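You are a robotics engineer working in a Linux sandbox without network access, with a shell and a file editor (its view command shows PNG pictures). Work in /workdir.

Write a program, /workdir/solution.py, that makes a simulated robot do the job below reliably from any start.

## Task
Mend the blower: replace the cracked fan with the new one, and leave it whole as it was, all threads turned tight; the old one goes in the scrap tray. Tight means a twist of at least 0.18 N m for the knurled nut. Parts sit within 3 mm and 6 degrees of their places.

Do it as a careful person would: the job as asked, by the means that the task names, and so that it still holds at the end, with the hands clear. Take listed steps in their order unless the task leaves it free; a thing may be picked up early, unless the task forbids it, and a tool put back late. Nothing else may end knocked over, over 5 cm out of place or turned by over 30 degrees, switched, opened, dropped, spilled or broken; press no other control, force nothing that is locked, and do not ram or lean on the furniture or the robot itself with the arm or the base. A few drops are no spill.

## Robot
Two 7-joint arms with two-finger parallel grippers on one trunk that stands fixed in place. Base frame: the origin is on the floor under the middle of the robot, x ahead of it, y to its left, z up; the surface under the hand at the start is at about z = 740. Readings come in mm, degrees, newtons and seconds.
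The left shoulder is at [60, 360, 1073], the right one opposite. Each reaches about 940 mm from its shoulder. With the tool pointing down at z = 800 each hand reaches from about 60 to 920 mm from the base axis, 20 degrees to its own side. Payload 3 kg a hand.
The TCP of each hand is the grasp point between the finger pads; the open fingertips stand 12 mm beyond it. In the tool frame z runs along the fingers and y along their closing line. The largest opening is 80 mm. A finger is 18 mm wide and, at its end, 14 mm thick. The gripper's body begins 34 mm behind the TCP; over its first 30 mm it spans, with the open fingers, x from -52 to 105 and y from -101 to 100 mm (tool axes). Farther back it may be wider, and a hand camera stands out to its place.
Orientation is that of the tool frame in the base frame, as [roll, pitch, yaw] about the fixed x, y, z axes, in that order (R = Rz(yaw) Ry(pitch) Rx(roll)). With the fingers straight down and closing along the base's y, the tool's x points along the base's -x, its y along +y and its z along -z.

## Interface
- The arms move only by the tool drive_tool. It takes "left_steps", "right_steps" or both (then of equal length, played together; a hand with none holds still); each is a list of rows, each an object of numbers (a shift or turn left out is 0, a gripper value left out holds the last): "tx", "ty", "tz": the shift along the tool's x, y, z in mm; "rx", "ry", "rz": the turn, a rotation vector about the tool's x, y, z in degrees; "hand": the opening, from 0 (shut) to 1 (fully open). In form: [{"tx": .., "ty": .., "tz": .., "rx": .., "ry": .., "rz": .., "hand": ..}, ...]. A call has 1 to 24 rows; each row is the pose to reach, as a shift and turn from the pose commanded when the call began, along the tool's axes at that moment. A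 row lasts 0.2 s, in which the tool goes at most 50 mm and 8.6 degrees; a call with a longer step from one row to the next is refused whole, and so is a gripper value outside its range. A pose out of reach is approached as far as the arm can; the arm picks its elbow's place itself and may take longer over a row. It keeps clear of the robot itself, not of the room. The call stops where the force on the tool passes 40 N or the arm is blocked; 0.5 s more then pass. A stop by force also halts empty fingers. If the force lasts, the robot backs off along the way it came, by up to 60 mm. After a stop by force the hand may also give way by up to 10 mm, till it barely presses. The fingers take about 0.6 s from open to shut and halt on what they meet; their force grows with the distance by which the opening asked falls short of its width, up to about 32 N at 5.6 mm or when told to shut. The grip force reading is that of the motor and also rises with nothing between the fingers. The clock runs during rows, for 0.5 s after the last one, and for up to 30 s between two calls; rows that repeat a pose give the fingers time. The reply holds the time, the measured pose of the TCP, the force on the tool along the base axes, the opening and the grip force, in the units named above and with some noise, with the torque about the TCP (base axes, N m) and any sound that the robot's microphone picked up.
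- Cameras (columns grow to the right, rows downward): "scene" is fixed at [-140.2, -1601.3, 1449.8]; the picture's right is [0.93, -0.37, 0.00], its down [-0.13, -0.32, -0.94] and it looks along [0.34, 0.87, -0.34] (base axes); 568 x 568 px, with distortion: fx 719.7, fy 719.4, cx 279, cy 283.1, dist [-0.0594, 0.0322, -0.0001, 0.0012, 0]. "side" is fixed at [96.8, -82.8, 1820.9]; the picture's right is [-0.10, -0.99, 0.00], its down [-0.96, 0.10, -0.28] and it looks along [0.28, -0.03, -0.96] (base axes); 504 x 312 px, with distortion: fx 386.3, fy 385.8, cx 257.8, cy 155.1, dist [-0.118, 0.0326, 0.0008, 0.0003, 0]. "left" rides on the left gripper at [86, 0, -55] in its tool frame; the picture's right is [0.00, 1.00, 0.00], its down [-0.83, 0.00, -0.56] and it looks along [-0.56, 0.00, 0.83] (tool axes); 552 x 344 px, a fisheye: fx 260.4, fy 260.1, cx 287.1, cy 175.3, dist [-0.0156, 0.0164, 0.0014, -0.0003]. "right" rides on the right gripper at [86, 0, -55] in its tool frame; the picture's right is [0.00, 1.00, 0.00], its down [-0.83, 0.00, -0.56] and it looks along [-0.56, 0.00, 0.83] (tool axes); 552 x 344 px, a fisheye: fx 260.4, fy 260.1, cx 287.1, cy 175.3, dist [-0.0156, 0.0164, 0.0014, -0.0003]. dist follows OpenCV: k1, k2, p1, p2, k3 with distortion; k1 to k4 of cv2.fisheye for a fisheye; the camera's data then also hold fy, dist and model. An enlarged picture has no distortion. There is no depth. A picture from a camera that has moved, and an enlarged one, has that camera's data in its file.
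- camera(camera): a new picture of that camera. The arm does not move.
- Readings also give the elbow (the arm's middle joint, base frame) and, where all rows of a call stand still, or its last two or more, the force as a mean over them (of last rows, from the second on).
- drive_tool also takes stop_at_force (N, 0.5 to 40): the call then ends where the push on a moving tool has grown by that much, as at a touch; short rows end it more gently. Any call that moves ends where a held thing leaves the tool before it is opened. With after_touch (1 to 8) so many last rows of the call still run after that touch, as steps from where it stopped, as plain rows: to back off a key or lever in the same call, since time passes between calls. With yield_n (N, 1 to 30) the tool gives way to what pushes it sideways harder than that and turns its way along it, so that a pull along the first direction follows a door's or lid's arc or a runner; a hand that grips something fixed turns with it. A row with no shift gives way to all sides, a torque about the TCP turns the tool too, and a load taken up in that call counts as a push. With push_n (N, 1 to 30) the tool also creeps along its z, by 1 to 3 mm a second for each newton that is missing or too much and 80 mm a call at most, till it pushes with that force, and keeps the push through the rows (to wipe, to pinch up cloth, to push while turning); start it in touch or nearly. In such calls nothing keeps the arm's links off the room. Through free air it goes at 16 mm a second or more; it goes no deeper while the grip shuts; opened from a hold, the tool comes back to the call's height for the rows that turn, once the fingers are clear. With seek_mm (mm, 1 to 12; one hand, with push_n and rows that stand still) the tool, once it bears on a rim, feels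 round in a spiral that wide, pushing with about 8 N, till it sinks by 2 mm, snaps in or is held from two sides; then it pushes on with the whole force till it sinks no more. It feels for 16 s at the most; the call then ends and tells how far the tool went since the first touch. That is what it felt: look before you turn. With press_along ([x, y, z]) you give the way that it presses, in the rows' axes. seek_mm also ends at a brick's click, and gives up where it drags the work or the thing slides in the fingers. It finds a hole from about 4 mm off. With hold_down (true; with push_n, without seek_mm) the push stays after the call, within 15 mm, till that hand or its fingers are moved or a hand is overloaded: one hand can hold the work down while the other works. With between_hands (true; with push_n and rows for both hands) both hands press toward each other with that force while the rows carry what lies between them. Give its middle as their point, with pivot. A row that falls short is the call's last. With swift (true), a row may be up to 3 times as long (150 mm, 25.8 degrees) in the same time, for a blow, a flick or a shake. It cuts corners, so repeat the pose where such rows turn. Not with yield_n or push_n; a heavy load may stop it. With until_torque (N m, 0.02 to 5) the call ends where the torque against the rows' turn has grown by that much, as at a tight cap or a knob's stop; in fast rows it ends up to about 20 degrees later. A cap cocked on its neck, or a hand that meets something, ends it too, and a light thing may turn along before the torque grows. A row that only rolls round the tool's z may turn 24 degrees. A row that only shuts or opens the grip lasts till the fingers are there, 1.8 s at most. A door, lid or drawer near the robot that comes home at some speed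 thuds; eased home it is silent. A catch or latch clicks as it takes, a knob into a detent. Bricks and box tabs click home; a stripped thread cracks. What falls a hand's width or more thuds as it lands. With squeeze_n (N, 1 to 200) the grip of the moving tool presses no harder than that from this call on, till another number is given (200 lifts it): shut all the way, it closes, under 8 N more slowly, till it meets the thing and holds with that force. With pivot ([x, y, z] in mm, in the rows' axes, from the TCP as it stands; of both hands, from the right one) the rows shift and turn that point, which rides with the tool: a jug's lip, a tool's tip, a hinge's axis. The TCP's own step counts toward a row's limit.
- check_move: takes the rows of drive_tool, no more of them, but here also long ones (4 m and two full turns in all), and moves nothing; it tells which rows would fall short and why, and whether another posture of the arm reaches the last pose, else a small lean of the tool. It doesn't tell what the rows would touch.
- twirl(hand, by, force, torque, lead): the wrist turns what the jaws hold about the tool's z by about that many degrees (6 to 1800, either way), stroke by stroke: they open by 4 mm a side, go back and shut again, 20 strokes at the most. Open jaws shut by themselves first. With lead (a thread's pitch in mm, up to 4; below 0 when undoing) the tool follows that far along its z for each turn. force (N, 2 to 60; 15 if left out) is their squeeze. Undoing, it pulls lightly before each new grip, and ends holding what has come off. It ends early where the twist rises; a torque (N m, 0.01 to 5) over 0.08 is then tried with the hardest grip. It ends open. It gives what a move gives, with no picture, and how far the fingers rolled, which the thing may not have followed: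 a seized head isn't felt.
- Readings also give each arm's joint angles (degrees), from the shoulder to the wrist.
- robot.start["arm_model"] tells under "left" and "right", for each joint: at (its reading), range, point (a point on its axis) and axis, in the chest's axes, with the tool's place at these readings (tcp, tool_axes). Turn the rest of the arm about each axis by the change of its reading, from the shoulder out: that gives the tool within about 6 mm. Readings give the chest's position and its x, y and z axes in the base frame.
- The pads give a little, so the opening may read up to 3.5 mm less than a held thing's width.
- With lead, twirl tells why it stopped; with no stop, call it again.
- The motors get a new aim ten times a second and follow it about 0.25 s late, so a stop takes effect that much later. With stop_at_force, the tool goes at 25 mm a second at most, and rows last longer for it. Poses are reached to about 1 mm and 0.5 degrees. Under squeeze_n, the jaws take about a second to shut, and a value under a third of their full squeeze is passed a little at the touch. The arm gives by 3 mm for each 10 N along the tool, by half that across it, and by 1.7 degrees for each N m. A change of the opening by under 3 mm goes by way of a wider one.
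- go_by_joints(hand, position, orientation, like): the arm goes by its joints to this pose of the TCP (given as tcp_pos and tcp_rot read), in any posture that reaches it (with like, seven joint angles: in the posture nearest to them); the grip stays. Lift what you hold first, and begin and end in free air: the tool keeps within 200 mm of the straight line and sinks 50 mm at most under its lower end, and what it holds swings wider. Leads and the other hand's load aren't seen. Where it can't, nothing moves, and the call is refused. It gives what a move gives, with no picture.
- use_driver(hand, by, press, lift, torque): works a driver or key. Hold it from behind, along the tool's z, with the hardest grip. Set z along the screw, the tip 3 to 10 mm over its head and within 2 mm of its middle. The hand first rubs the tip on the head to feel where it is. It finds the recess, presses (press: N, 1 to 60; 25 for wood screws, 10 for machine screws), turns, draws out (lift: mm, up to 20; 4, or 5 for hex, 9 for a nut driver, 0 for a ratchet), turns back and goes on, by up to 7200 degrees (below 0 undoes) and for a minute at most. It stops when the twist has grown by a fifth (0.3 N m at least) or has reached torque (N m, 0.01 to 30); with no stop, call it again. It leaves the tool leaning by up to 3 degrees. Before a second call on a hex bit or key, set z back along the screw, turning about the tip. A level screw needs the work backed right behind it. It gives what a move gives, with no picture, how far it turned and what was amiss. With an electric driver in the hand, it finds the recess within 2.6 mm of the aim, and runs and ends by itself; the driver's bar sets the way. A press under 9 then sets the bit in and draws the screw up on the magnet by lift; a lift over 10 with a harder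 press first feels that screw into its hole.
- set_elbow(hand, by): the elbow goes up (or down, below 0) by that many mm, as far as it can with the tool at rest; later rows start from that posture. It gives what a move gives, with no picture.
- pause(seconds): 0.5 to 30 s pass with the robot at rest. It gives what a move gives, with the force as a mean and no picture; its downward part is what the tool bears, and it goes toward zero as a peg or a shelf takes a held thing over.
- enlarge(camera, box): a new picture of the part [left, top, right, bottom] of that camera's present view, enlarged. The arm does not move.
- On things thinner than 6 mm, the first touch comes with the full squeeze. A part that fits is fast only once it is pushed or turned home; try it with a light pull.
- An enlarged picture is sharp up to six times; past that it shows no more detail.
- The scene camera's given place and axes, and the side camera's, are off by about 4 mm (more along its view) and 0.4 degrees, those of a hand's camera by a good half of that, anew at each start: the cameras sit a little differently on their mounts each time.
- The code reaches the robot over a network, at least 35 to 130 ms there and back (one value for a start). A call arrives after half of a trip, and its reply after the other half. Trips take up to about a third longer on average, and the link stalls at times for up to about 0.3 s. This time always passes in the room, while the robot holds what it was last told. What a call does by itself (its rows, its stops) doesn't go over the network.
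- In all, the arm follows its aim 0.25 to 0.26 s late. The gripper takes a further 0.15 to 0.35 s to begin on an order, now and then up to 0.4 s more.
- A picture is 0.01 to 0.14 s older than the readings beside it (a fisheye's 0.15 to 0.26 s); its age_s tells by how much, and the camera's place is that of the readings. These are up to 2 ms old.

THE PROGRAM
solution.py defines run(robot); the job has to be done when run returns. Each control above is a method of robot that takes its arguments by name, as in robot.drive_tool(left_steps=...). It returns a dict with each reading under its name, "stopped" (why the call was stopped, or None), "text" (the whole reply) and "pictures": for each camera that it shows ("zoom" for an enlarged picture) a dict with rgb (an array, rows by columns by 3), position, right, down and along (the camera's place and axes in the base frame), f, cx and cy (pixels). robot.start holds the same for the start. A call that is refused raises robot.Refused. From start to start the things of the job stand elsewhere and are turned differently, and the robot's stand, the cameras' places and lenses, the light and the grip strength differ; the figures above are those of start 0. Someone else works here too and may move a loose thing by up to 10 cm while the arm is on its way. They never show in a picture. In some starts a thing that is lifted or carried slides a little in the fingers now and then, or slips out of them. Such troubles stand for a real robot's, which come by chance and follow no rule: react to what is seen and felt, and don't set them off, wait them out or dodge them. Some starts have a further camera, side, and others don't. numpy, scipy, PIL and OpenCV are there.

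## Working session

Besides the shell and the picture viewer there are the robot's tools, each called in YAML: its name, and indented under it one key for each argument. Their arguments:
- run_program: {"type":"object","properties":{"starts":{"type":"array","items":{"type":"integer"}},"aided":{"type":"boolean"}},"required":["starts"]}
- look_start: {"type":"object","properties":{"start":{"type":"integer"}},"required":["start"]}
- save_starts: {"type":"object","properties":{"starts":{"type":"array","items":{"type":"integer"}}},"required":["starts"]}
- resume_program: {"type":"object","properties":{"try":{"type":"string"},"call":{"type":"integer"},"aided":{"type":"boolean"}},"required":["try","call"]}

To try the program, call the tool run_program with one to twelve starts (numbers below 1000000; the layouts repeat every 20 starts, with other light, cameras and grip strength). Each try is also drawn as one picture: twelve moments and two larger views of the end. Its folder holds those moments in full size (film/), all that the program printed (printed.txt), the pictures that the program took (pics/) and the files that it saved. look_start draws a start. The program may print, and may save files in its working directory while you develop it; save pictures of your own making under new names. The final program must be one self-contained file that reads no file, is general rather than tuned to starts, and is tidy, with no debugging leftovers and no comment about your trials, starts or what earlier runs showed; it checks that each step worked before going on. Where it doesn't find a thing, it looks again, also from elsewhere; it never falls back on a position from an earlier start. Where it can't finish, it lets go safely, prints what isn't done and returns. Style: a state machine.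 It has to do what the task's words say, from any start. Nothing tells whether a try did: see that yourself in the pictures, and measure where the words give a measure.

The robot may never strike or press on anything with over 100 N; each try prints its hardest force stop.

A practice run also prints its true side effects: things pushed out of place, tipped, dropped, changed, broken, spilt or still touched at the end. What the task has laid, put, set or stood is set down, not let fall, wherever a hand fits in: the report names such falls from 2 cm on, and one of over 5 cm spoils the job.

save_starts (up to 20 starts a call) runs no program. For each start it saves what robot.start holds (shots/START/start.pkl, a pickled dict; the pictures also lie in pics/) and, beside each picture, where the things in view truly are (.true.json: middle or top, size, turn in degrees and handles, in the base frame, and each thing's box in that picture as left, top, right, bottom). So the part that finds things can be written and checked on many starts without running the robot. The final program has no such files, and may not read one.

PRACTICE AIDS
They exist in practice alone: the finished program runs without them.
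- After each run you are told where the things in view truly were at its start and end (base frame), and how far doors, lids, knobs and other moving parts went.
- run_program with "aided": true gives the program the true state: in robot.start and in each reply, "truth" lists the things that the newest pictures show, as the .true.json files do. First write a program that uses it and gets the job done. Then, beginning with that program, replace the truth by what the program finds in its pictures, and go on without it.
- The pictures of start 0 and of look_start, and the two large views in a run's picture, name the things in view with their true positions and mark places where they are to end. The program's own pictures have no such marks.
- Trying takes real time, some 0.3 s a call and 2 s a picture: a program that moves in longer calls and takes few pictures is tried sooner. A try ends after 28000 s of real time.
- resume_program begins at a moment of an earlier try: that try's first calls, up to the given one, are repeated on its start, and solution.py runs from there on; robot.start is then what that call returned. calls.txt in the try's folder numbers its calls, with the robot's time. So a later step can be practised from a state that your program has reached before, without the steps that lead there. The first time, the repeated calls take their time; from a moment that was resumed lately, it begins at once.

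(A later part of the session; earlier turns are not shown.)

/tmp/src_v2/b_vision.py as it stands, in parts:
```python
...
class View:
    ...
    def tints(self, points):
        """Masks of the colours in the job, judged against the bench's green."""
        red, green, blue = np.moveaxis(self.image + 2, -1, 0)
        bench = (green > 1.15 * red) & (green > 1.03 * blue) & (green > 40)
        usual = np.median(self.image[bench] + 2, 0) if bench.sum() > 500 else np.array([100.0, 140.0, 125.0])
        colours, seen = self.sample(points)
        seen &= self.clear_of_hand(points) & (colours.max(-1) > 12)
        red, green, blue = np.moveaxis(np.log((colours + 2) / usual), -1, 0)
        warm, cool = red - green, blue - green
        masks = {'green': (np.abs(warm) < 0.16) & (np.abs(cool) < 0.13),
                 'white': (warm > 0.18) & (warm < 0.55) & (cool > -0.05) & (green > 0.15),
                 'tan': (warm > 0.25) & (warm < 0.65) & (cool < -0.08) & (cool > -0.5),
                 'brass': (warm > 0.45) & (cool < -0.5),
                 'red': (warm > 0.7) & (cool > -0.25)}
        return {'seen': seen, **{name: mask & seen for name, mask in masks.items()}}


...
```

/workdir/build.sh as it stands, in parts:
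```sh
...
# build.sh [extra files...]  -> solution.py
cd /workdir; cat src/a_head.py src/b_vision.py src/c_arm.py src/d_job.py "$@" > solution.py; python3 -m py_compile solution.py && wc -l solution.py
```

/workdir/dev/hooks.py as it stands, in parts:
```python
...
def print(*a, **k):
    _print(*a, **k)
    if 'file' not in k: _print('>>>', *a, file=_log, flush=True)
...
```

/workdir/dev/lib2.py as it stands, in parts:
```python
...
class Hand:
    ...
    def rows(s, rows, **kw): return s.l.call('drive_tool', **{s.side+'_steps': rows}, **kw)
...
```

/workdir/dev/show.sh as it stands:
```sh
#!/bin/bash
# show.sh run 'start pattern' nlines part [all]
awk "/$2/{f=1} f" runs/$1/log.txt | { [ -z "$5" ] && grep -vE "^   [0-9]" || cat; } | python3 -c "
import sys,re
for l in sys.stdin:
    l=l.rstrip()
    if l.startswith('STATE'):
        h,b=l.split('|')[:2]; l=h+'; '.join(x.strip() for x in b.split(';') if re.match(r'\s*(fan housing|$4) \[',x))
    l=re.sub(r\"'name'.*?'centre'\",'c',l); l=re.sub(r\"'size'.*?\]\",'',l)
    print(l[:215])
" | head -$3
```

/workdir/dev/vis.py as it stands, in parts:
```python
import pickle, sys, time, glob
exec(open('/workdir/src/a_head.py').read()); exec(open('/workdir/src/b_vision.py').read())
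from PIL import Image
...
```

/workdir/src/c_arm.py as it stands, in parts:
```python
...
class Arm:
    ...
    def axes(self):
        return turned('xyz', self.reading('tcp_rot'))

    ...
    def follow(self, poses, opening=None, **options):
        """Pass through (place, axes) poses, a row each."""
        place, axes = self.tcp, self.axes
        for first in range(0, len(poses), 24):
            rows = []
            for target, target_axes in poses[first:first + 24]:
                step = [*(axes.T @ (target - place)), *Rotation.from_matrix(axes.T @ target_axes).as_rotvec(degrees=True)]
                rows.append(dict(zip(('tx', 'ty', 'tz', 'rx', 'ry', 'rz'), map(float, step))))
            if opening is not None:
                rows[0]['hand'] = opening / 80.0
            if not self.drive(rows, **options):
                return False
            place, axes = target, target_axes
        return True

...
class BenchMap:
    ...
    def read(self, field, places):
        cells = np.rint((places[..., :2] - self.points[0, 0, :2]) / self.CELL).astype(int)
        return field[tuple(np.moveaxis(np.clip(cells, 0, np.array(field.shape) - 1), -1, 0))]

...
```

```bash
cd /workdir; cat dev/e11.py; ls runs/024_start115; cat runs/024_start115/printed.txt | head -40; cat dev/inject.py; cat dev/plan1.py; cat dev/nut2.py
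```

```text
def run(robot):
    j = Job(_Spy(robot)); a = j.right
    def st(): LOG('      ', {t['name'][-7:]: (t['centre'][:2], t['yaw'], t['tilt'], t['foot_top_z'][1]) for t in j.link.readings.get('truth') or [] if t['name'] in ('fan housing', 'knurled nut')})
    a.drive([{}, {}], push_n=4.0, seek_mm=3.0); st()
    a.roll(a.yaw - 280, push_n=4.0, until_torque=0.15); st()
    j.is_fast(a); st()
calls.txt
film
film.png
log.txt
printed.txt
solution.py

# ===== practice drops: open the fingers at a distance from the blower's axis =====
_BLOWERS = [(445,58),(433,16),(635,-44),(520,113),(443,-81),(441,-133),(519,-190),(544,31),(411,-46),(412,-124),(441,-37),(448,-40),(547,-16),(494,74),(458,-130),(440,54),(462,-23),(510,-59),(413,65),(418,-18)]
def _layout(robot):
    c = [t for t in robot.start['truth'] if t['name'] in ('fan housing', 'fan guard')][0]['centre']
    return int(np.argmin([apart(c, b) for b in _BLOWERS]))
_carry = Job.carry
def _c(s, arm, to, yaw):
    d = _S['drops'].pop(_S['state'], None)
    if d is None: return _carry(s, arm, to, yaw)
    far = to if apart(to, s.housing.top) > 50 else arm.tcp
    way = (far - s.housing.top) * (1, 1, 0)
    spot = s.housing.top + way / np.linalg.norm(way) * min(d, np.linalg.norm(way))
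    _carry(s, arm, spot, float(np.clip(yaw, *arm.yaw_range(spot))))
    LOG('INJECT', _S['state'], d)
    s.link.act('drive_tool', **{arm.side + '_steps': [{'hand': (arm.opening + 8) / 80}]})
    arm.drive([{'hand': 0.0}])
    LOG('INJECT failed')
Job.carry = _c
_run = run
def run(robot):
    _S['drops'] = dict(_PLANS[_layout(robot) % len(_PLANS)])
    LOG('PLAN', _S['drops'])
    _run(robot)
_PLANS = [dict(park_nut=0, scrap_old_fan=8, bring_new_fan=30), dict(scrap_old_fan=20, bring_nut=999),
          dict(scrap_old_fan=40, bring_guard=20), dict(scrap_old_fan=60, bring_new_fan=10),
          dict(scrap_old_fan=80, bring_nut=0), dict(park_nut=0, scrap_old_fan=30, bring_new_fan=150, bring_guard=65),
          dict(scrap_old_fan=130, bring_new_fan=110), dict(park_nut=130, scrap_old_fan=50, bring_new_fan=55, bring_guard=130),
          dict(park_nut=160, scrap_old_fan=4, bring_new_fan=80, bring_guard=175), dict(scrap_old_fan=14, bring_new_fan=0),
          dict(park_nut=20, scrap_old_fan=180, bring_new_fan=45, bring_guard=5), dict(scrap_old_fan=100, bring_new_fan=20, bring_guard=100)]
import sys, re; sys.path.insert(0,'dev')
from vis import *
def variants(v, top, reach):
    cell=1.5; middle=top-7*UP; points=plane(middle,reach+35,cell)
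    red, green, blue = np.moveaxis(v.image + 2, -1, 0)
    bench = (green > 1.15 * red) & (green > 1.03 * blue) & (green > 40)
    usual = np.median(v.image[bench] + 2, 0) if bench.sum() > 500 else np.array([100.0, 140.0, 125.0])
    c,seen=v.sample(points); seen&=v.clear_of_hand(points)&(c.max(-1)>12)
    r,g,b=np.moveaxis(np.log((c+2)/usual),-1,0); warm,cool=r-g,b-g
    radius=np.hypot(*square(32,cell)); inner,outer=radius<15,(radius>24)&(radius<32); K=inner/inner.sum()-outer/outer.sum()
    out=[]
    for m in ((warm>0.45)&(cool<-0.5),(warm>0.28)&(cool<-0.33),(warm>0.25)&(cool<-0.28),(warm>0.2)&(cool<-0.2)):
        s=correlate((m&seen).astype(float),K); d=np.linalg.norm(points-middle,axis=-1)
        out+= [s[d<8].max(), s[(d>30)&(d<reach)].max()]
    return out
R=[]
for f in sorted(glob.glob('runs/02[23]*/log.txt')+glob.glob('runs/01[57]*/log.txt')):
    run=f.split('/')[1]
    for p in sorted(glob.glob(f'runs/{run}/v*.pkl')):
        d=pickle.load(open(p,'rb'))
        if d['picture'].get('model')!='fisheye' or 'knurled nut' not in d['truth']: continue
        v=load(run,int(p[-7:-4])); t=ttop(v,NUT); px=v.project(t)
        if d['state'] in('survey','pull_guard','park_guard') or not(20<px[0]<530 and 15<px[1]<330) or not v.clear_of_hand(t[None])[0]: continue
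        dist=np.linalg.norm(t-v.picture['position'])
        if dist>450: continue
        h=ttop(v,HOUSING) if 'fan housing' in v.truth else t*0
        kind='bench' if t[2]<757 and apart(t,h)>160 else 'shaft' if apart(t,h)<4 else None
        if kind: R.append((kind,run,v.n,dist,variants(v,t,150.)))
for kind in('bench','shaft'):
    a=np.array([r[4] for r in R if r[0]==kind]); print(kind,len(a))
    for k in range(4): print(k,'true',np.percentile(a[:,2*k],(0,3,10,50)),'false',np.percentile(a[:,2*k+1],(50,90,97,100)),'wrong',(a[:,2*k+1]>a[:,2*k]).sum(),'missed',(a[:,2*k]<.5).sum())
print([(r[1],r[2],round(r[3]),np.round(r[4][2:4],2)) for r in R if r[4][2]<0.5][:10])
```

```bash
cd /workdir; cp -r src /tmp/src_v3; python3 - <<'E'
import re
p='src/b_vision.py'; s=open(p).read()
s=s.replace("'brass': (warm > 0.45) & (cool < -0.5)","'brass': (warm > 0.28) & (cool < -0.33)")
open(p,'w').write(s)
E
grep -n brass src/b_vision.py; timeout 550 python3 dev/nut2.py; awk 'length>120{print FILENAME": "FNR": "length}' src/*.py; python3 -m pyflakes --version
```

```text
57:                 'brass': (warm > 0.28) & (cool < -0.33),
234:    """A brass patch of the nut's size."""
238:    brass = view.tints(points)['brass'].astype(float)
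241:    score, index = peak(correlate(brass, inner / inner.sum() - outer / outer.sum()), points, middle, reach)
bench 50
0 true [0.   0.05 0.13 0.39] false [0.   0.   0.01 0.01] wrong 1 missed 34
1 true [0.   0.33 0.61 0.98] false [0.   0.03 0.04 0.04] wrong 1 missed 2
2 true [0.   0.39 0.94 1.  ] false [0.   0.05 0.06 0.11] wrong 1 missed 2
3 true [0.03 0.45 0.98 1.  ] false [0.01 0.17 0.51 0.53] wrong 2 missed 2
shaft 127
0 true [0.   0.11 0.36 0.9 ] false [0.   0.02 0.04 0.09] wrong 1 missed 18
1 true [0.   0.44 0.62 0.94] false [0.   0.02 0.05 0.12] wrong 1 missed 7
2 true [0.01 0.48 0.79 0.95] false [0.01 0.04 0.12 0.55] wrong 0 missed 5
3 true [0.03 0.53 0.79 0.88] false [0.46 0.56 0.61 0.75] wrong 2 missed 4
[('015_start69', 17, 330, array([0.  , 0.01])), ('017_start81', 11, 242, array([0.46, 0.  ])), ('017_start81', 14, 242, array([0.46, 0.02])), ('017_start85', 8, 228, array([0.16, 0.  ])), ('017_start90', 11, 262, array([0.47, 0.  ])), ('022_start103', 46, 228, array([0.12, 0.  ])), ('022_start103', 49, 231, array([0., 0.])), ('022_start103', 52, 217, array([0.4, 0. ])), ('023_start118', 17, 336, array([0.18, 0.04]))]
src/c_arm.py: 122: 122
python3.13: No module named pyflakes
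```

```bash
cd /workdir; python3 - <<'E'
p='src/b_vision.py'; s=open(p).read()
s=s.replace("'brass': (warm > 0.28) & (cool < -0.33)","'brass': (warm > 0.25) & (cool < -0.3)")
open(p,'w').write(s)
p='src/c_arm.py'; s=open(p).read()
s=s.replace("""                step = [*(axes.T @ (target - place)), *Rotation.from_matrix(axes.T @ target_axes).as_rotvec(degrees=True)]
                rows.append(dict(zip(('tx', 'ty', 'tz', 'rx', 'ry', 'rz'), map(float, step))))
""","""                shift = axes.T @ (target - place)
                turn = Rotation.from_matrix(axes.T @ target_axes).as_rotvec(degrees=True)
                rows.append(dict(zip(('tx', 'ty', 'tz', 'rx', 'ry', 'rz'), map(float, (*shift, *turn)))))
""")
open(p,'w').write(s)
E
./build.sh; python3 - <<'E'
import ast,collections
src=open('/workdir/solution.py').read(); t=ast.parse(src)
defs=collections.Counter(); uses=collections.Counter()
for n in ast.walk(t):
    if isinstance(n,(ast.FunctionDef,ast.ClassDef)): defs[n.name]+=1
    elif isinstance(n,ast.Name):
        (defs if isinstance(n.ctx,ast.Store) else uses)[n.id]+=1
    elif isinstance(n,ast.Attribute):
        (defs if isinstance(n.ctx,ast.Store) else uses)[n.attr]+=1
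    elif isinstance(n,ast.Constant) and isinstance(n.value,str): uses[n.value]+=1
    elif isinstance(n,ast.arg): defs[n.arg]+=1
print([d for d in defs if not uses[d]])
E
./build.sh dev/hooks.py
```

```text
1174 solution.py
['__init__']
1242 solution.py
```

run_program:
  starts: [141,142,143,144,145,146,147,148,149,150,151,152]
  aided: true

```text
start 141: the program ran to its end; ended at 419 s after 235 calls; force stops 0; side effects: none; picture: runs/025_start141/film.png
truly, at the start (base frame, mm): fan housing middle [445.0, 58.0, 796.0], turned -61.0 degrees; fan middle [509.0, 409.0, 758.0], turned 29.0 degrees; knurled nut middle [445.0, 58.0, 839.0], turned -61.0 degrees; fan guard middle [445.0, 58.0, 858.0], turned -61.0 degrees; cracked fan middle [442.0, 54.0, 814.0], turned -61.0 degrees; scrap top [466.0, -334.0, 744.0], turned -119.0 degrees; leaflet middle [797.0, -60.0, 873.0], turned -96.0 degrees; scrap tray middle [466.0, -334.0, 755.0], turned -119.0 degrees
truly, at the end (base frame, mm): fan housing middle [442.0, 60.0, 796.0], turned -60.0 degrees; fan middle [448.0, 60.0, 814.0], turned 59.0 degrees; knurled nut middle [442.0, 60.0, 839.0], turned 80.0 degrees; fan guard middle [442.0, 60.0, 858.0], turned -60.0 degrees; cracked fan middle [465.0, -338.0, 762.0], turned -60.0 degrees; scrap top [466.0, -334.0, 744.0], turned -119.0 degrees; scrap tray middle [466.0, -334.0, 755.0], turned -119.0 degrees
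The blower is mended.

start 142: the program ran to its end; ended at 466 s after 275 calls; force stops 0; side effects: none; picture: runs/025_start142/film.png
truly, at the start (base frame, mm): fan housing middle [433.0, 16.0, 796.0], turned -44.0 degrees; fan middle [531.0, 382.0, 758.0], turned 10.0 degrees; knurled nut middle [433.0, 16.0, 839.0], turned -44.0 degrees; fan guard middle [433.0, 16.0, 858.0], turned -44.0 degrees; cracked fan middle [432.0, 11.0, 814.0], turned -44.0 degrees; scrap top [456.0, -294.0, 744.0], turned -90.0 degrees; scrap tray middle [456.0, -294.0, 755.0], turned -90.0 degrees; leaflet middle [733.0, 23.0, 873.0], turned -83.0 degrees
truly, at the end (base frame, mm): fan housing middle [432.0, 14.0, 796.0], turned -43.0 degrees; fan middle [430.0, 9.0, 814.0], turned -46.0 degrees; knurled nut middle [432.0, 14.0, 839.0], turned 78.0 degrees; fan guard middle [432.0, 14.0, 858.0], turned -44.0 degrees; cracked fan middle [455.0, -301.0, 762.0], turned -42.0 degrees; scrap top [456.0, -294.0, 744.0], turned -90.0 degrees; scrap tray middle [456.0, -294.0, 755.0], turned -90.0 degrees
The blower is mended.

start 143: the program ran to its end; ended at 480 s after 275 calls; force stops 0; side effects: none; picture: runs/025_start143/film.png
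truly, at the start (base frame, mm): fan housing middle [635.0, -44.0, 796.0], turned -66.0 degrees; fan middle [691.0, 288.0, 758.0], turned 170.0 degrees; knurled nut middle [635.0, -44.0, 839.0], turned -66.0 degrees; fan guard middle [635.0, -44.0, 858.0], turned -66.0 degrees; cracked fan middle [632.0, -48.0, 814.0], turned -66.0 degrees; scrap top [503.0, -382.0, 744.0], turned -93.0 degrees; scrap tray middle [503.0, -382.0, 755.0], turned -93.0 degrees; leaflet middle [925.0, -106.0, 873.0], turned -86.0 degrees
truly, at the end (base frame, mm): fan housing middle [637.0, -42.0, 796.0], turned -66.0 degrees; fan middle [635.0, -37.0, 814.0], turned 173.0 degrees; knurled nut middle [637.0, -42.0, 839.0], turned 62.0 degrees; fan guard middle [637.0, -42.0, 858.0], turned -66.0 degrees; cracked fan middle [498.0, -387.0, 762.0], turned -65.0 degrees; scrap top [503.0, -382.0, 744.0], turned -93.0 degrees; scrap tray middle [503.0, -382.0, 755.0], turned -93.0 degrees
The blower is mended.

start 144: the program ran to its end; ended at 480 s after 276 calls; force stops 0; side effects: none; picture: runs/025_start144/film.png
truly, at the start (base frame, mm): fan housing middle [520.0, 113.0, 796.0], turned -67.0 degrees; fan middle [438.0, 379.0, 758.0], turned -21.0 degrees; knurled nut middle [520.0, 113.0, 839.0], turned -67.0 degrees; fan guard middle [520.0, 113.0, 858.0], turned -67.0 degrees; cracked fan middle [516.0, 109.0, 814.0], turned -67.0 degrees; scrap top [443.0, -267.0, 744.0], turned -105.0 degrees; leaflet middle [790.0, -59.0, 873.0], turned -89.0 degrees; scrap tray middle [443.0, -267.0, 755.0], turned -105.0 degrees
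truly, at the end (base frame, mm): fan housing middle [520.0, 111.0, 796.0], turned -67.0 degrees; fan middle [516.0, 107.0, 814.0], turned -74.0 degrees; knurled nut middle [520.0, 111.0, 839.0], turned 77.0 degrees; fan guard middle [520.0, 111.0, 858.0], turned -67.0 degrees; cracked fan middle [440.0, -273.0, 762.0], turned -66.0 degrees; scrap top [443.0, -267.0, 744.0], turned -105.0 degrees; scrap tray middle [443.0, -267.0, 755.0], turned -105.0 degrees
Could not bring the nut to the shaft: the nut has left the fingers.
The blower is mended.

start 145: the program ran to its end; ended at 439 s after 246 calls; force stops 0; side effects: none; picture: runs/025_start145/film.png
truly, at the start (base frame, mm): fan housing middle [443.0, -81.0, 796.0], turned -141.0 degrees; fan middle [606.0, 186.0, 758.0], turned -96.0 degrees; knurled nut middle [443.0, -81.0, 839.0], turned -141.0 degrees; fan guard middle [443.0, -81.0, 858.0], turned -141.0 degrees; cracked fan middle [439.0, -79.0, 814.0], turned -141.0 degrees; scrap top [478.0, -397.0, 744.0], turned -123.0 degrees; scrap tray middle [478.0, -397.0, 755.0], turned -123.0 degrees; leaflet middle [769.0, -158.0, 873.0], turned -91.0 degrees
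truly, at the end (base frame, mm): fan housing middle [441.0, -81.0, 796.0], turned -141.0 degrees; fan middle [436.0, -79.0, 814.0], turned -142.0 degrees; knurled nut middle [441.0, -81.0, 839.0], turned -3.0 degrees; fan guard middle [441.0, -81.0, 858.0], turned -142.0 degrees; cracked fan middle [471.0, -393.0, 762.0], turned -143.0 degrees; scrap top [478.0, -397.0, 744.0], turned -123.0 degrees; scrap tray middle [478.0, -397.0, 755.0], turned -123.0 degrees
The blower is mended.

start 146: the program ran to its end; ended at 455 s after 221 calls; force stops 0; side effects: none; picture: runs/025_start146/film.png
truly, at the start (base frame, mm): fan housing middle [441.0, -133.0, 796.0], turned -93.0 degrees; fan middle [453.0, 202.0, 758.0], turned -10.0 degrees; knurled nut middle [441.0, -133.0, 839.0], turned -93.0 degrees; fan guard middle [441.0, -133.0, 858.0], turned -93.0 degrees; cracked fan middle [436.0, -135.0, 814.0], turned -93.0 degrees; scrap top [437.0, -418.0, 744.0], turned -75.0 degrees; scrap tray middle [437.0, -418.0, 755.0], turned -75.0 degrees
truly, at the end (base frame, mm): fan housing middle [442.0, -133.0, 796.0], turned -93.0 degrees; fan middle [453.0, 202.0, 758.0], turned -10.0 degrees; knurled nut middle [485.0, -667.0, 747.0], turned -143.0 degrees; fan guard middle [695.0, 214.0, 754.0], turned -93.0 degrees; cracked fan middle [639.0, -661.0, 758.0], turned -103.0 degrees; scrap top [437.0, -418.0, 744.0], turned -75.0 degrees; scrap tray middle [437.0, -418.0, 755.0], turned -75.0 degrees
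Could not lay the nut aside: the nut has left the fingers.
Could not lay the nut aside: the right hand was stopped: stopped in row 2 (right hand): the held thing left the tool; the commanded pose is now the measured one.
Could not lay the cracked fan in the scrap tray: the tray is not in view.
Could not lay the cracked fan in the scrap tray: the tray is not in view.
Could not lay the cracked fan in the scrap tray: the tray is not in view.
Could not lay the cracked fan in the scrap tray: the tray is not in view.
Not done: lay the cracked fan in the scrap tray; pick up the new fan; bring the new fan to the shaft; slide the new fan home; pick up the nut; bring the nut to the shaft; start the nut on its thread; run the nut down; tighten the nut; pick up the guard; bring the guard to the housing; press the guard on.

start 147: the program ran to its end; ended at 193 s after 132 calls; force stops 0; side effects: none; picture: runs/025_start147/film.png
truly, at the start (base frame, mm): fan housing middle [519.0, -190.0, 796.0], turned -73.0 degrees; fan middle [491.0, 80.0, 758.0], turned 165.0 degrees; knurled nut middle [519.0, -190.0, 839.0], turned -73.0 degrees; fan guard middle [519.0, -190.0, 858.0], turned -73.0 degrees; cracked fan middle [515.0, -194.0, 814.0], turned -73.0 degrees; scrap top [534.0, -455.0, 744.0], turned -93.0 degrees; scrap tray middle [534.0, -455.0, 755.0], turned -93.0 degrees
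truly, at the end (base frame, mm): fan housing middle [517.0, -190.0, 796.0], turned -71.0 degrees; fan middle [491.0, 80.0, 758.0], turned 165.0 degrees; knurled nut middle [525.0, -324.0, 747.0], turned 117.0 degrees; fan guard middle [637.0, 264.0, 754.0], turned -77.0 degrees; cracked fan middle [514.0, -194.0, 814.0], turned -71.0 degrees; scrap top [534.0, -458.0, 744.0], turned -93.0 degrees; scrap tray middle [534.0, -458.0, 755.0], turned -93.0 degrees
Could not lay the nut aside: the nut has left the fingers.
Could not lay the nut aside: there is no room for the hand.
Could not lay the nut aside: there is no room for the hand.
Could not lay the nut aside: there is no room for the hand.
Not done: lay the nut aside; take the cracked fan out; lay the cracked fan in the scrap tray; pick up the new fan; bring the new fan to the shaft; slide the new fan home; pick up the nut; bring the nut to the shaft; start the nut on its thread; run the nut down; tighten the nut; pick up the guard; bring the guard to the housing; press the guard on.

start 148: the program ran to its end; ended at 495 s after 304 calls; force stops 0; side effects: none; picture: runs/025_start148/film.png
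truly, at the start (base frame, mm): fan housing middle [544.0, 31.0, 796.0], turned -93.0 degrees; fan middle [685.0, 448.0, 758.0], turned -124.0 degrees; knurled nut middle [544.0, 31.0, 839.0], turned -93.0 degrees; fan guard middle [544.0, 31.0, 858.0], turned -93.0 degrees; cracked fan middle [539.0, 29.0, 814.0], turned -93.0 degrees; scrap top [621.0, -260.0, 744.0], turned -82.0 degrees; scrap tray middle [621.0, -260.0, 755.0], turned -82.0 degrees
truly, at the end (base frame, mm): fan housing middle [545.0, 32.0, 796.0], turned -92.0 degrees; fan middle [545.0, 37.0, 814.0], turned 149.0 degrees; knurled nut middle [545.0, 32.0, 839.0], turned 34.0 degrees; fan guard middle [545.0, 32.0, 858.0], turned -93.0 degrees; cracked fan middle [620.0, -260.0, 762.0], turned -95.0 degrees; scrap top [621.0, -260.0, 744.0], turned -82.0 degrees; scrap tray middle [621.0, -260.0, 755.0], turned -82.0 degrees
Could not press the guard on: the guard is not home.
The blower is mended.

start 149: the program ran to its end; ended at 449 s after 250 calls; force stops 0; side effects: none; picture: runs/025_start149/film.png
truly, at the start (base frame, mm): fan housing middle [411.0, -46.0, 796.0], turned -107.0 degrees; fan middle [461.0, 323.0, 758.0], turned -152.0 degrees; knurled nut middle [411.0, -46.0, 839.0], turned -107.0 degrees; fan guard middle [411.0, -46.0, 858.0], turned -107.0 degrees; cracked fan middle [406.0, -47.0, 814.0], turned -107.0 degrees; scrap top [398.0, -344.0, 744.0], turned -66.0 degrees; leaflet middle [715.0, -1.0, 873.0], turned -99.0 degrees; scrap tray middle [398.0, -344.0, 755.0], turned -66.0 degrees
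truly, at the end (base frame, mm): fan housing middle [410.0, -49.0, 796.0], turned -106.0 degrees; fan middle [412.0, -44.0, 814.0], turned 134.0 degrees; knurled nut middle [410.0, -49.0, 839.0], turned 37.0 degrees; fan guard middle [410.0, -49.0, 858.0], turned -107.0 degrees; cracked fan middle [392.0, -346.0, 762.0], turned -107.0 degrees; scrap top [398.0, -344.0, 744.0], turned -66.0 degrees; scrap tray middle [398.0, -344.0, 755.0], turned -66.0 degrees
The blower is mended.

start 150: the program ran to its end; ended at 448 s after 246 calls; force stops 0; side effects: none; picture: runs/025_start150/film.png
truly, at the start (base frame, mm): fan housing middle [412.0, -124.0, 796.0], turned -87.0 degrees; fan middle [521.0, 149.0, 758.0], turned 88.0 degrees; knurled nut middle [412.0, -124.0, 839.0], turned -87.0 degrees; fan guard middle [412.0, -124.0, 858.0], turned -87.0 degrees; cracked fan middle [408.0, -126.0, 814.0], turned -87.0 degrees; scrap top [410.0, -491.0, 744.0], turned -114.0 degrees; scrap tray middle [410.0, -491.0, 755.0], turned -114.0 degrees; leaflet middle [724.0, -255.0, 873.0], turned -103.0 degrees
truly, at the end (base frame, mm): fan housing middle [413.0, -121.0, 796.0], turned -87.0 degrees; fan middle [417.0, -124.0, 814.0], turned 33.0 degrees; knurled nut middle [413.0, -121.0, 839.0], turned 66.0 degrees; fan guard middle [413.0, -121.0, 858.0], turned -88.0 degrees; cracked fan middle [402.0, -493.0, 762.0], turned -86.0 degrees; scrap top [410.0, -491.0, 744.0], turned -114.0 degrees; scrap tray middle [410.0, -491.0, 755.0], turned -114.0 degrees
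The blower is mended.

start 151: the program ran to its end; ended at 435 s after 247 calls; force stops 0; side effects: none; picture: runs/025_start151/film.png
truly, at the start (base frame, mm): fan housing middle [441.0, -37.0, 796.0], turned -93.0 degrees; fan middle [417.0, 242.0, 758.0], turned 14.0 degrees; knurled nut middle [441.0, -37.0, 839.0], turned -93.0 degrees; fan guard middle [441.0, -37.0, 858.0], turned -93.0 degrees; cracked fan middle [436.0, -39.0, 814.0], turned -93.0 degrees; scrap top [408.0, -332.0, 744.0], turned -94.0 degrees; scrap tray middle [408.0, -332.0, 755.0], turned -94.0 degrees; leaflet middle [731.0, -66.0, 873.0], turned -99.0 degrees
truly, at the end (base frame, mm): fan housing middle [441.0, -37.0, 796.0], turned -92.0 degrees; fan middle [446.0, -41.0, 814.0], turned 29.0 degrees; knurled nut middle [441.0, -37.0, 839.0], turned 36.0 degrees; fan guard middle [441.0, -37.0, 858.0], turned -94.0 degrees; cracked fan middle [402.0, -335.0, 762.0], turned -91.0 degrees; scrap top [408.0, -332.0, 744.0], turned -94.0 degrees; scrap tray middle [408.0, -332.0, 755.0], turned -94.0 degrees
The blower is mended.

start 152: the program ran to its end; ended at 463 s after 270 calls; force stops 0; side effects: none; picture: runs/025_start152/film.png
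truly, at the start (base frame, mm): fan housing middle [448.0, -40.0, 796.0], turned -90.0 degrees; fan middle [602.0, 271.0, 758.0], turned -109.0 degrees; knurled nut middle [448.0, -40.0, 839.0], turned -90.0 degrees; fan guard middle [448.0, -40.0, 858.0], turned -90.0 degrees; cracked fan middle [443.0, -42.0, 814.0], turned -90.0 degrees; scrap top [412.0, -332.0, 744.0], turned -92.0 degrees; scrap tray middle [412.0, -332.0, 755.0], turned -92.0 degrees; leaflet middle [706.0, -96.0, 873.0], turned -95.0 degrees
truly, at the end (base frame, mm): fan housing middle [447.0, -41.0, 796.0], turned -90.0 degrees; fan middle [443.0, -43.0, 814.0], turned -88.0 degrees; knurled nut middle [447.0, -41.0, 839.0], turned 11.0 degrees; fan guard middle [447.0, -41.0, 858.0], turned -90.0 degrees; cracked fan middle [409.0, -334.0, 762.0], turned -89.0 degrees; scrap top [412.0, -332.0, 744.0], turned -92.0 degrees; scrap tray middle [412.0, -332.0, 755.0], turned -92.0 degrees
The blower is mended.
```

View /workdir/runs/025_start146/film.png

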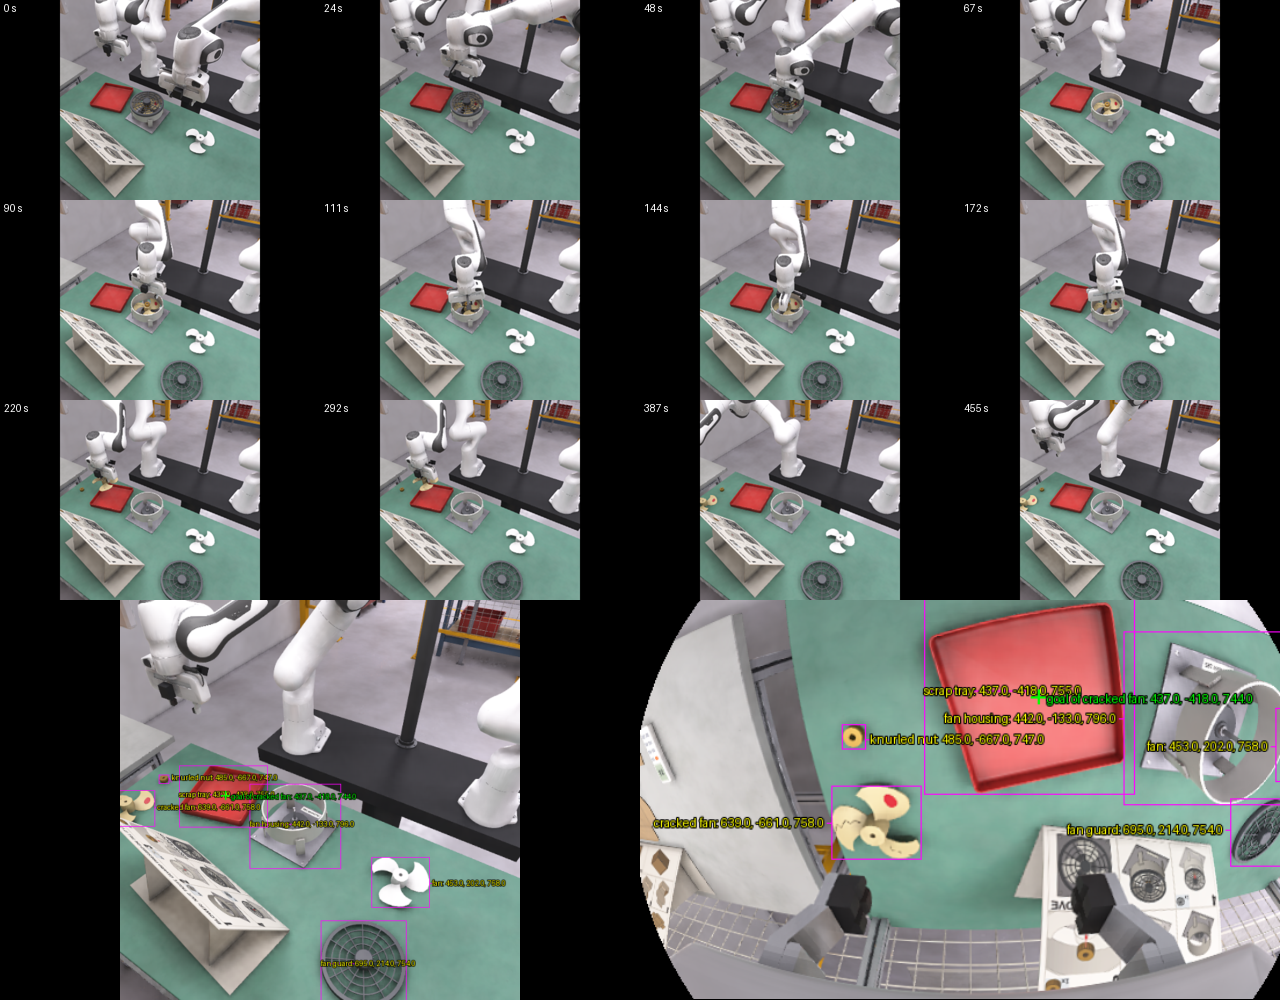

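```bash
cd /workdir; dev/show.sh 025_start146 'STATE park_nut' 130 'knurled nut' all | cut -c1-200
```

```text
STATE park_nut 172.3 fan housing [ 442. -132.  852.] -93.0 0; knurled nut [ 442. -132.  860.] 69.0 0
   174.1 r drive n4 {'stop_at_force': 10.0} [442.0, -132.2, 878.0] [-180.0, -0.1, 40.8] F [0.2, 0.9, -0.5] T -0.01 w 29.0 38.9
   177.7 r drive n15  [441.7, -132.0, 877.8] [180.0, 0.1, -179.5] F [0.6, -0.1, -0.9] T -0.03 w 29.0 39.5
   182.9 r drive n23  [479.7, -666.0, 875.9] [179.7, 0.0, 179.6] F [0.2, 0.8, -1.0] T 0.02 w 29.0 39.1
   184.9 r drive n7  [485.5, -665.4, 774.5] [-179.9, 0.1, 179.6] F [-0.5, -0.2, -0.3] T 0.0 w 0.1 0.1
>>> Could not lay the nut aside: the nut has left the fingers.
STATE recover 184.9 fan housing [ 442. -132.  852.] -93.0 0; knurled nut [ 485. -667.  754.] -143.0 0
   186.0 r drive n9  [485.6, -665.5, 781.9] [-179.8, 0.2, 179.6] F [-0.5, 0.1, 1.0] T -0.03 w 0.1 22.5 stopped in row 2 (right hand): the held thing left the tool; the commanded pose is now the measur
>>> Could not lay the nut aside: the right hand was stopped: stopped in row 2 (right hand): the held thing left the tool; the commanded pose is now the measured one.
STATE recover 186.0 fan housing [ 442. -132.  852.] -93.0 0; knurled nut [ 485. -667.  754.] -143.0 0
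   188.2 r drive n8  [485.1, -664.9, 983.6] [-179.8, 0.1, 179.6] F [0.3, -0.5, 0.2] T -0.01 w 0.1 21.9
   189.5 r drive n1  [457.8, -666.5, 984.8] [179.8, 0.0, -179.9] F [-0.8, -0.1, -0.5] T 0.01 w 80.0 0.1
  FIND v15 nut [ 487.1 -668.7  754. ] sup 0.82 err [ 2.1 -1.7  0. ] tilt 0 yaw -143.0
  MEASURE v16 nut [ 485.9 -666.9  756.4] axis [-0.2  0.1] sup 0.97 intool [-28.1  -1.2 228.4] err [0.9 0.1 2.4] tilt 0 yaw -143.0
   191.9 r drive n4  [458.2, -666.2, 984.7] [179.8, 0.0, -90.0] F [-0.4, 0.3, 0.0] T 0.01 w 80.0 0.0
   193.1 r drive n3  [481.8, -690.9, 985.1] [180.0, 0.2, -90.1] F [-0.2, -0.5, -0.3] T -0.01 w 80.0 0.1
  FIND v18 nut none
   194.7 r drive n3  [481.9, -690.5, 984.9] [-179.9, 0.1, -27.8] F [-0.4, 0.1, -0.4] T 0.03 w 80.0 0.0
   197.0 r drive n7  [508.0, -666.1, 985.4] [-180.0, 0.0, -0.2] F [0.1, -0.1, -0.2] T 0.01 w 80.0 0.1
  FIND v20 nut [ 485.6 -667.2  754. ] sup 0.82 err [ 0.6 -0.2  0. ] tilt 0 yaw -143.0
  MEASURE v21 nut [ 486.9 -667.6  756.2] axis [0. 0.] sup 0.96 intool [-21.1   1.5 229.2] err [ 1.9 -0.6  2.2] tilt 0 yaw -143.0
STATE undo_nut 197.0 fan housing [ 442. -132.  852.] -93.0 0; knurled nut [ 485. -667.  754.] -143.0 0
STATE pull_old_fan 197.0 fan housing [ 442. -132.  852.] -93.0 0; knurled nut [ 485. -667.  754.] -143.0 0
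   199.1 r drive n4  [507.5, -666.5, 1064.3] [179.9, -0.1, -0.2] F [1.0, 0.2, 0.2] T 0.02 w 80.0 0.0
   201.4 r drive n8  [508.4, -666.1, 1064.9] [-180.0, 0.0, 179.6] F [0.1, 1.3, -0.8] T 0.01 w 80.0 0.0
   206.1 r drive n20  [412.9, -132.8, 1065.3] [179.9, 0.0, -179.9] F [0.9, -0.3, -0.1] T 0.02 w 80.0 0.0
   208.1 r drive n7  [418.2, -131.9, 886.6] [179.9, 0.0, -179.9] F [0.0, 0.3, 0.4] T 0.02 w 80.0 0.0
  MEASURE v22 cracked fan [ 441.3 -132.5  833.9] axis [0. 0.] sup 0.68 intool [-23.1  -0.7  52.7] err [-0.7 -0.5  1.9] tilt 0 yaw -93.0
   209.7 r drive n3  [441.9, -133.1, 850.5] [-179.9, 0.0, -179.9] F [-0.3, -0.1, -0.3] T 0.03 w 59.0 0.1
   211.3 r drive n5 {'stop_at_force': 6.0} [441.3, -132.9, 832.1] [-179.9, 0.1, -179.8] F [0.8, 0.5, -0.1] T 0.01 w 59.0 0.0
   213.2 r drive n1  [441.2, -133.0, 832.0] [-179.8, 0.1, -179.9] F [1.1, 0.6, 0.7] T -0.02 w 41.4 38.6
STATE scrap_old_fan 213.2 fan housing [ 441. -133.  852.] -93.0 0; knurled nut [ 485. -667.  754.] -143.0 0
   216.9 r drive n15 {'stop_at_force': 10.0} [440.8, -132.7, 906.6] [-179.8, 0.1, -179.9] F [0.1, 0.5, -0.6] T 0.01 w 41.3 38.5
   220.3 r drive n14  [442.6, -440.8, 905.3] [-179.8, 0.1, -179.9] F [-0.6, 0.0, -1.8] T 0.01 w 41.3 38.7
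>>> Could not lay the cracked fan in the scrap tray: the tray is not in view.
STATE recover 220.3 fan housing [ 442. -133.  852.] -93.0 0; knurled nut [ 485. -667.  754.] -143.0 0
   222.7 r drive n7 {'stop_at_force': 4.0} [442.4, -441.5, 911.5] [-179.8, 0.1, -179.9] F [0.2, 0.1, -1.4] T -0.02 w 41.3 38.8
   226.3 r drive n13  [644.8, -659.0, 904.8] [179.8, -0.2, -179.9] F [0.2, 0.6, -0.5] T -0.01 w 41.3 38.5
   228.3 r drive n7  [645.3, -659.8, 795.3] [180.0, -0.1, -179.9] F [0.3, -0.5, -0.8] T 0.0 w 41.3 38.6
   231.4 r drive n15 {'stop_at_force': 3.0} [646.5, -660.3, 776.3] [180.0, 0.0, -179.9] F [-0.4, -0.1, -0.7] T 0.03 w 41.3 38.2 stopped in row 13 (right hand): the force on the tool changed by as much
   232.7 r drive n1  [646.5, -660.3, 776.3] [180.0, -0.1, -179.9] F [0.4, 0.0, 0.0] T 0.0 w 59.2 0.0
   233.9 r drive n3  [645.7, -660.6, 805.0] [-179.9, 0.0, -179.9] F [0.1, 0.1, 0.0] T 0.0 w 59.2 0.0
   235.9 r drive n7  [644.4, -661.3, 986.1] [179.8, 0.4, -179.9] F [-0.3, 0.3, -0.1] T -0.01 w 59.2 0.1
   237.2 r drive n1  [620.4, -659.9, 984.6] [180.0, -0.1, -179.9] F [-0.1, 0.0, 0.7] T -0.01 w 80.0 0.1
  FIND v24 cracked fan none
   239.0 r drive n4  [620.6, -660.3, 985.2] [179.8, -0.2, -89.7] F [0.3, 0.7, 0.2] T 0.01 w 80.0 0.1
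   240.3 r drive n3  [645.2, -685.2, 984.6] [-179.9, 0.3, -90.3] F [-1.0, 0.6, 0.5] T 0.01 w 80.0 0.0
  FIND v26 cracked fan none
   242.1 r drive n4  [644.9, -684.8, 984.6] [-179.9, 0.0, -18.9] F [0.7, -0.5, 0.6] T -0.01 w 80.0 0.1
   243.7 r drive n5  [670.5, -659.7, 984.9] [-179.8, 0.1, -0.7] F [-0.3, -0.2, 0.7] T -0.01 w 80.0 0.0
  FIND v28 cracked fan none
  ASKEW [25, 27, 29] cracked fan [ 647.7 -660.9  775. ] tilt 0 az 0 sup 0.92 {c: [642.0, -663.0, 758.0], , 'yaw': -93.0, 'tilt': 0, 'foot_top_z': [740.0, 776.0], 'handles': [[647.0, -660.0, 769.0]]} 7
STATE pull_old_fan 243.7 fan housing [ 442. -133.  852.] -93.0 0; knurled nut [ 485. -667.  754.] -143.0 0
   275.5 r drive n4  [669.5, -659.9, 1064.8] [179.9, -0.1, -0.2] F [-0.8, 0.9, 0.3] T 0.0 w 80.0 0.1
   277.7 r drive n8  [670.4, -659.4, 1064.9] [-180.0, -0.1, 179.5] F [-0.3, -0.3, -0.5] T 0.02 w 80.0 0.1
   278.9 r drive n3  [622.8, -661.2, 1065.5] [-179.8, 0.1, -179.5] F [-0.6, -0.1, -0.2] T -0.02 w 80.0 0.0
   281.4 r drive n9  [621.7, -660.5, 829.1] [179.9, 0.3, 179.9] F [0.0, 0.1, -0.1] T 0.0 w 80.0 0.1
  MEASURE v30 cracked fan [ 648.5 -660.8  776.3] axis [0. 0.] sup 0.67 intool [-26.5  -0.3  53. ] err [ 1.5 -0.8  0.3] tilt 0 yaw -93.0
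   282.9 r drive n3  [648.5, -660.1, 793.1] [-179.9, -0.2, 179.9] F [0.2, 0.4, 0.4] T 0.02 w 58.9 0.1
   284.5 r drive n5 {'stop_at_force': 6.0} [649.0, -661.6, 775.1] [-179.9, -0.1, 179.9] F [-0.7, 0.2, -0.3] T -0.04 w 58.9 0.0
   285.3 r drive n1  [648.4, -660.6, 775.1] [-179.9, -0.1, 179.9] F [-0.3, -0.5, 1.0] T 0.02 w 58.9 0.1
   286.6 r drive n1  [648.4, -660.6, 775.1] [-179.9, -0.1, 179.9] F [-0.4, -0.2, 0.0] T 0.02 w 41.6 39.0
STATE scrap_old_fan 286.6 fan housing [ 442. -133.  852.] -93.0 0; knurled nut [ 485. -667.  754.] -143.0 0
   288.8 r drive n8  [648.7, -662.3, 906.5] [179.8, -0.1, -180.0] F [-0.1, 0.0, -1.3] T -0.01 w 41.6 38.8
   292.2 r drive n14  [442.4, -439.4, 905.7] [180.0, 0.0, 179.9] F [-0.2, -0.9, -1.1] T 0.02 w 41.6 38.7
>>> Could not lay the cracked fan in the scrap tray: the tray is not in view.
STATE recover 292.2 fan housing [ 442. -133.  852.] -93.0 0; knurled nut [ 485. -667.  754.] -143.0 0
   294.6 r drive n7 {'stop_at_force': 4.0} [442.7, -439.3, 912.0] [180.0, 0.0, 179.9] F [-0.4, -0.2, -1.4] T 0.0 w 41.6 38.9
   298.2 r drive n13  [644.1, -660.7, 906.1] [180.0, 0.0, 179.9] F [0.5, 0.8, -0.1] T 0.01 w 41.1 39.2
   300.2 r drive n7  [645.7, -660.5, 796.5] [180.0, 0.0, 179.9] F [0.5, 0.5, -1.8] T 0.0 w 41.1 38.9
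   303.5 r drive n16 {'stop_at_force': 3.0} [646.0, -660.2, 775.2] [180.0, 0.0, 179.9] F [0.4, 0.1, 0.3] T 0.0 w 41.1 39.1 stopped in row 13 (right hand): the force on the tool changed by as much as w
   304.7 r drive n1  [646.0, -660.3, 775.2] [180.0, 0.0, 179.9] F [-0.9, 0.2, -0.7] T 0.03 w 59.5 0.0
   305.9 r drive n3  [645.6, -659.3, 805.6] [180.0, 0.0, 179.9] F [-0.6, -0.2, 0.3] T 0.0 w 59.5 0.1
   308.0 r drive n7  [645.1, -659.4, 984.0] [180.0, 0.0, 179.9] F [0.6, -0.3, -0.5] T 0.0 w 59.5 0.1
   309.3 r drive n1  [620.8, -659.6, 985.3] [180.0, 0.0, 179.9] F [-1.1, -0.8, 0.6] T 0.0 w 80.1 0.1
  FIND v32 cracked fan none
   311.1 r drive n4  [620.1, -660.1, 985.0] [179.9, 0.1, -89.3] F [0.1, -0.3, 0.2] T -0.03 w 80.1 0.1
   312.3 r drive n3  [644.8, -684.8, 984.7] [-180.0, 0.0, -90.5] F [-0.7, 0.7, -0.1] T 0.02 w 80.1 0.0
  FIND v34 cracked fan none
   314.1 r drive n4  [645.0, -685.4, 985.3] [180.0, -0.2, -18.9] F [-0.7, 0.8, -0.2] T 0.01 w 80.1 0.2
   315.8 r drive n5  [669.7, -660.3, 984.6] [179.9, 0.2, -0.1] F [-0.4, 0.2, 0.5] T 0.01 w 80.1 0.0
  FIND v36 cracked fan none
  ASKEW [33, 35, 37] cracked fan [ 645.9 -661.   775.5] tilt 0 az 76 sup 0.92 {c: [640.0, -662.0, 758.0], , 'yaw': -95.0, 'tilt': 0, 'foot_top_z': [740.0, 776.0], 'handles': [[645.0, -660.0, 769.0]]} 
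STATE pull_old_fan 315.8 fan housing [ 442. -133.  852.] -93.0 0; knurled nut [ 485. -667.  754.] -143.0 0
   347.5 r drive n4  [670.1, -659.9, 1066.0] [179.9, -0.1, -0.2] F [-0.3, 0.3, 0.0] T 0.0 w 80.1 0.1
   349.8 r drive n8  [669.7, -660.5, 1064.9] [179.7, 0.1, 179.6] F [0.5, -0.6, 0.1] T -0.01 w 80.1 0.0
   351.0 r drive n3  [620.7, -661.4, 1065.6] [-179.8, 0.3, -179.5] F [-0.5, -0.3, 1.3] T 0.0 w 80.1 0.1
   353.4 r drive n9  [619.7, -660.1, 830.2] [180.0, -0.3, 179.7] F [-0.3, 0.8, -0.2] T -0.02 w 80.1 0.0
  MEASURE v38 cracked fan [ 645.7 -660.6  776.3] axis [0. 0.] sup 0.69 intool [-26.3  -0.4  53.8] err [ 0.7 -0.6  0.3] tilt 0 yaw -95.0
   354.9 r drive n3  [645.3, -661.1, 792.6] [-180.0, 0.1, 179.7] F [-0.2, 0.0, 0.0] T -0.01 w 58.9 0.0
   356.6 r drive n5 {'stop_at_force': 6.0} [646.6, -661.0, 776.8] [-180.0, 0.2, 179.7] F [0.9, -0.2, 0.6] T 0.01 w 58.9 0.1
   357.4 r drive n1  [646.1, -660.5, 775.7] [-180.0, 0.2, 179.7] F [-1.4, -1.1, 0.4] T -0.03 w 58.9 0.1
   359.1 r drive n1  [645.6, -659.9, 775.5] [-179.8, -0.2, 179.7] F [1.4, 1.0, -0.5] T -0.01 w 41.4 39.6
STATE scrap_old_fan 359.1 fan housing [ 442. -133.  852.] -93.0 0; knurled nut [ 485. -667.  754.] -143.0 0
   361.4 r drive n8  [644.6, -660.3, 906.3] [179.9, -0.2, 179.7] F [0.2, -0.1, -1.4] T 0.02 w 41.4 39.2
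   364.8 r drive n13  [442.1, -442.0, 905.4] [-180.0, 0.2, 180.0] F [-0.9, -0.8, -1.3] T 0.02 w 40.6 39.0
>>> Could not lay the cracked fan in the scrap tray: the tray is not in view.
STATE recover 364.8 fan housing [ 442. -133.  852.] -93.0 0; knurled nut [ 485. -667.  754.] -143.0 0
   367.3 r drive n7 {'stop_at_force': 4.0} [442.0, -442.3, 911.2] [-179.9, 0.2, 180.0] F [-0.2, 0.7, -1.8] T 0.01 w 40.6 38.6
   371.0 r drive n13  [645.8, -659.7, 905.3] [179.9, 0.4, -179.9] F [0.5, 0.5, -0.4] T 0.0 w 40.6 38.4
   373.1 r drive n7  [644.3, -659.7, 796.9] [-179.9, -0.2, -179.9] F [-0.2, -0.1, -0.9] T 0.0 w 40.4 38.8
   376.4 r drive n16 {'stop_at_force': 3.0} [644.7, -659.7, 775.7] [-179.9, -0.2, -179.9] F [-0.7, -0.4, -0.3] T -0.06 w 40.4 39.1 stopped in row 13 (right hand): the force on the tool changed by as m
   377.4 r drive n1  [644.7, -659.6, 775.7] [-179.9, -0.2, -179.9] F [0.1, 0.0, -0.3] T 0.02 w 59.3 0.0
   378.6 r drive n3  [644.1, -659.9, 806.3] [-179.9, -0.1, -179.9] F [-0.2, -0.5, 0.8] T 0.01 w 59.3 0.0
   380.6 r drive n7  [644.6, -661.3, 984.6] [179.8, -0.1, -179.8] F [-0.4, -0.1, 0.5] T 0.01 w 59.3 0.2
   382.0 r drive n1  [621.1, -659.4, 984.6] [179.8, -0.1, -179.8] F [0.0, 0.4, -0.1] T 0.03 w 80.1 0.0
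  FIND v40 cracked fan none
   383.8 r drive n4  [619.9, -659.3, 985.4] [-179.9, -0.3, -89.9] F [0.0, 0.3, 0.3] T -0.01 w 80.1 0.1
   385.0 r drive n3  [644.6, -684.8, 984.3] [179.7, 0.2, -90.3] F [0.4, 0.5, -0.3] T 0.01 w 80.1 0.0
  FIND v42 cracked fan none
   386.8 r drive n4  [644.6, -685.1, 984.3] [-179.8, 0.1, -18.5] F [0.9, -1.0, 0.1] T -0.01 w 80.1 0.0
   388.4 r drive n5  [670.8, -660.2, 984.7] [-179.8, 0.1, -0.7] F [-0.5, 0.0, 0.2] T -0.01 w 80.1 0.1
  FIND v44 cracked fan none
  ASKEW [41, 43, 45] cracked fan [ 645.  -660.2  776. ] tilt 0 az 108 sup 0.92 {c: [639.0, -661.0, 758.0], , 'yaw': -102.0, 'tilt': 0, 'foot_top_z': [740.0, 776.0], 'handles': [[644.0, -660.0, 769.0]]
STATE pull_old_fan 388.4 fan housing [ 442. -133.  852.] -93.0 0; knurled nut [ 485. -667.  754.] -143.0 0
   420.2 r drive n4  [670.1, -659.8, 1065.7] [-179.8, 0.0, -0.7] F [0.1, 0.1, -0.9] T 0.01 w 80.1 0.1
   422.4 r drive n8  [670.5, -660.1, 1065.5] [179.8, 0.3, 179.8] F [-0.7, -0.5, -0.2] T 0.03 w 80.1 0.0
   423.7 r drive n3  [620.3, -660.4, 1064.3] [-179.9, -0.1, -179.8] F [-0.3, -0.1, 0.8] T 0.03 w 80.1 0.0
   426.1 r drive n9  [619.0, -659.8, 831.8] [-179.9, -0.2, -179.7] F [-0.2, 0.2, -0.2] T 0.03 w 80.1 0.1
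  MEASURE v46 cracked fan [ 645.  -659.8  776.7] axis [0. 0.] sup 0.70 intool [-26.2  -0.1  55.1] err [1.  0.2 0.7] tilt 0 yaw -102.0
   427.6 r drive n3  [644.9, -660.5, 793.6] [-179.9, -0.2, -179.7] F [0.0, -0.2, -0.6] T -0.01 w 59.2 0.1
   429.2 r drive n5 {'stop_at_force': 6.0} [644.9, -659.5, 775.9] [-179.9, -0.2, -179.7] F [-0.9, 0.3, 0.4] T 0.0 w 59.2 0.1
   430.9 r drive n1  [645.7, -660.3, 776.3] [179.9, 0.1, -179.7] F [0.1, -0.5, -0.5] T 0.0 w 40.3 38.8
STATE scrap_old_fan 430.9 fan housing [ 442. -133.  852.] -93.0 0; knurled nut [ 485. -667.  754.] -143.0 0
   433.2 r drive n8  [646.1, -659.2, 905.9] [179.9, 0.1, -179.7] F [0.1, -0.9, -0.6] T 0.0 w 40.2 39.3
   436.4 r drive n13  [441.6, -441.3, 906.3] [-179.9, -0.1, 179.7] F [0.0, 0.3, -0.8] T 0.0 w 40.2 39.1
>>> Could not lay the cracked fan in the scrap tray: the tray is not in view.
STATE give_up 436.4 fan housing [ 442. -133.  852.] -93.0 0; knurled nut [ 485. -667.  754.] -143.0 0
   438.9 r drive n7 {'stop_at_force': 4.0} [441.5, -441.0, 912.0] [-179.9, -0.1, 179.7] F [-1.3, 0.2, -0.6] T -0.01 w 40.2 39.1
   442.4 r drive n13  [645.7, -659.2, 906.6] [-179.7, -0.1, -179.9] F [0.4, 0.5, -0.8] T -0.03 w 40.3 39.0
```

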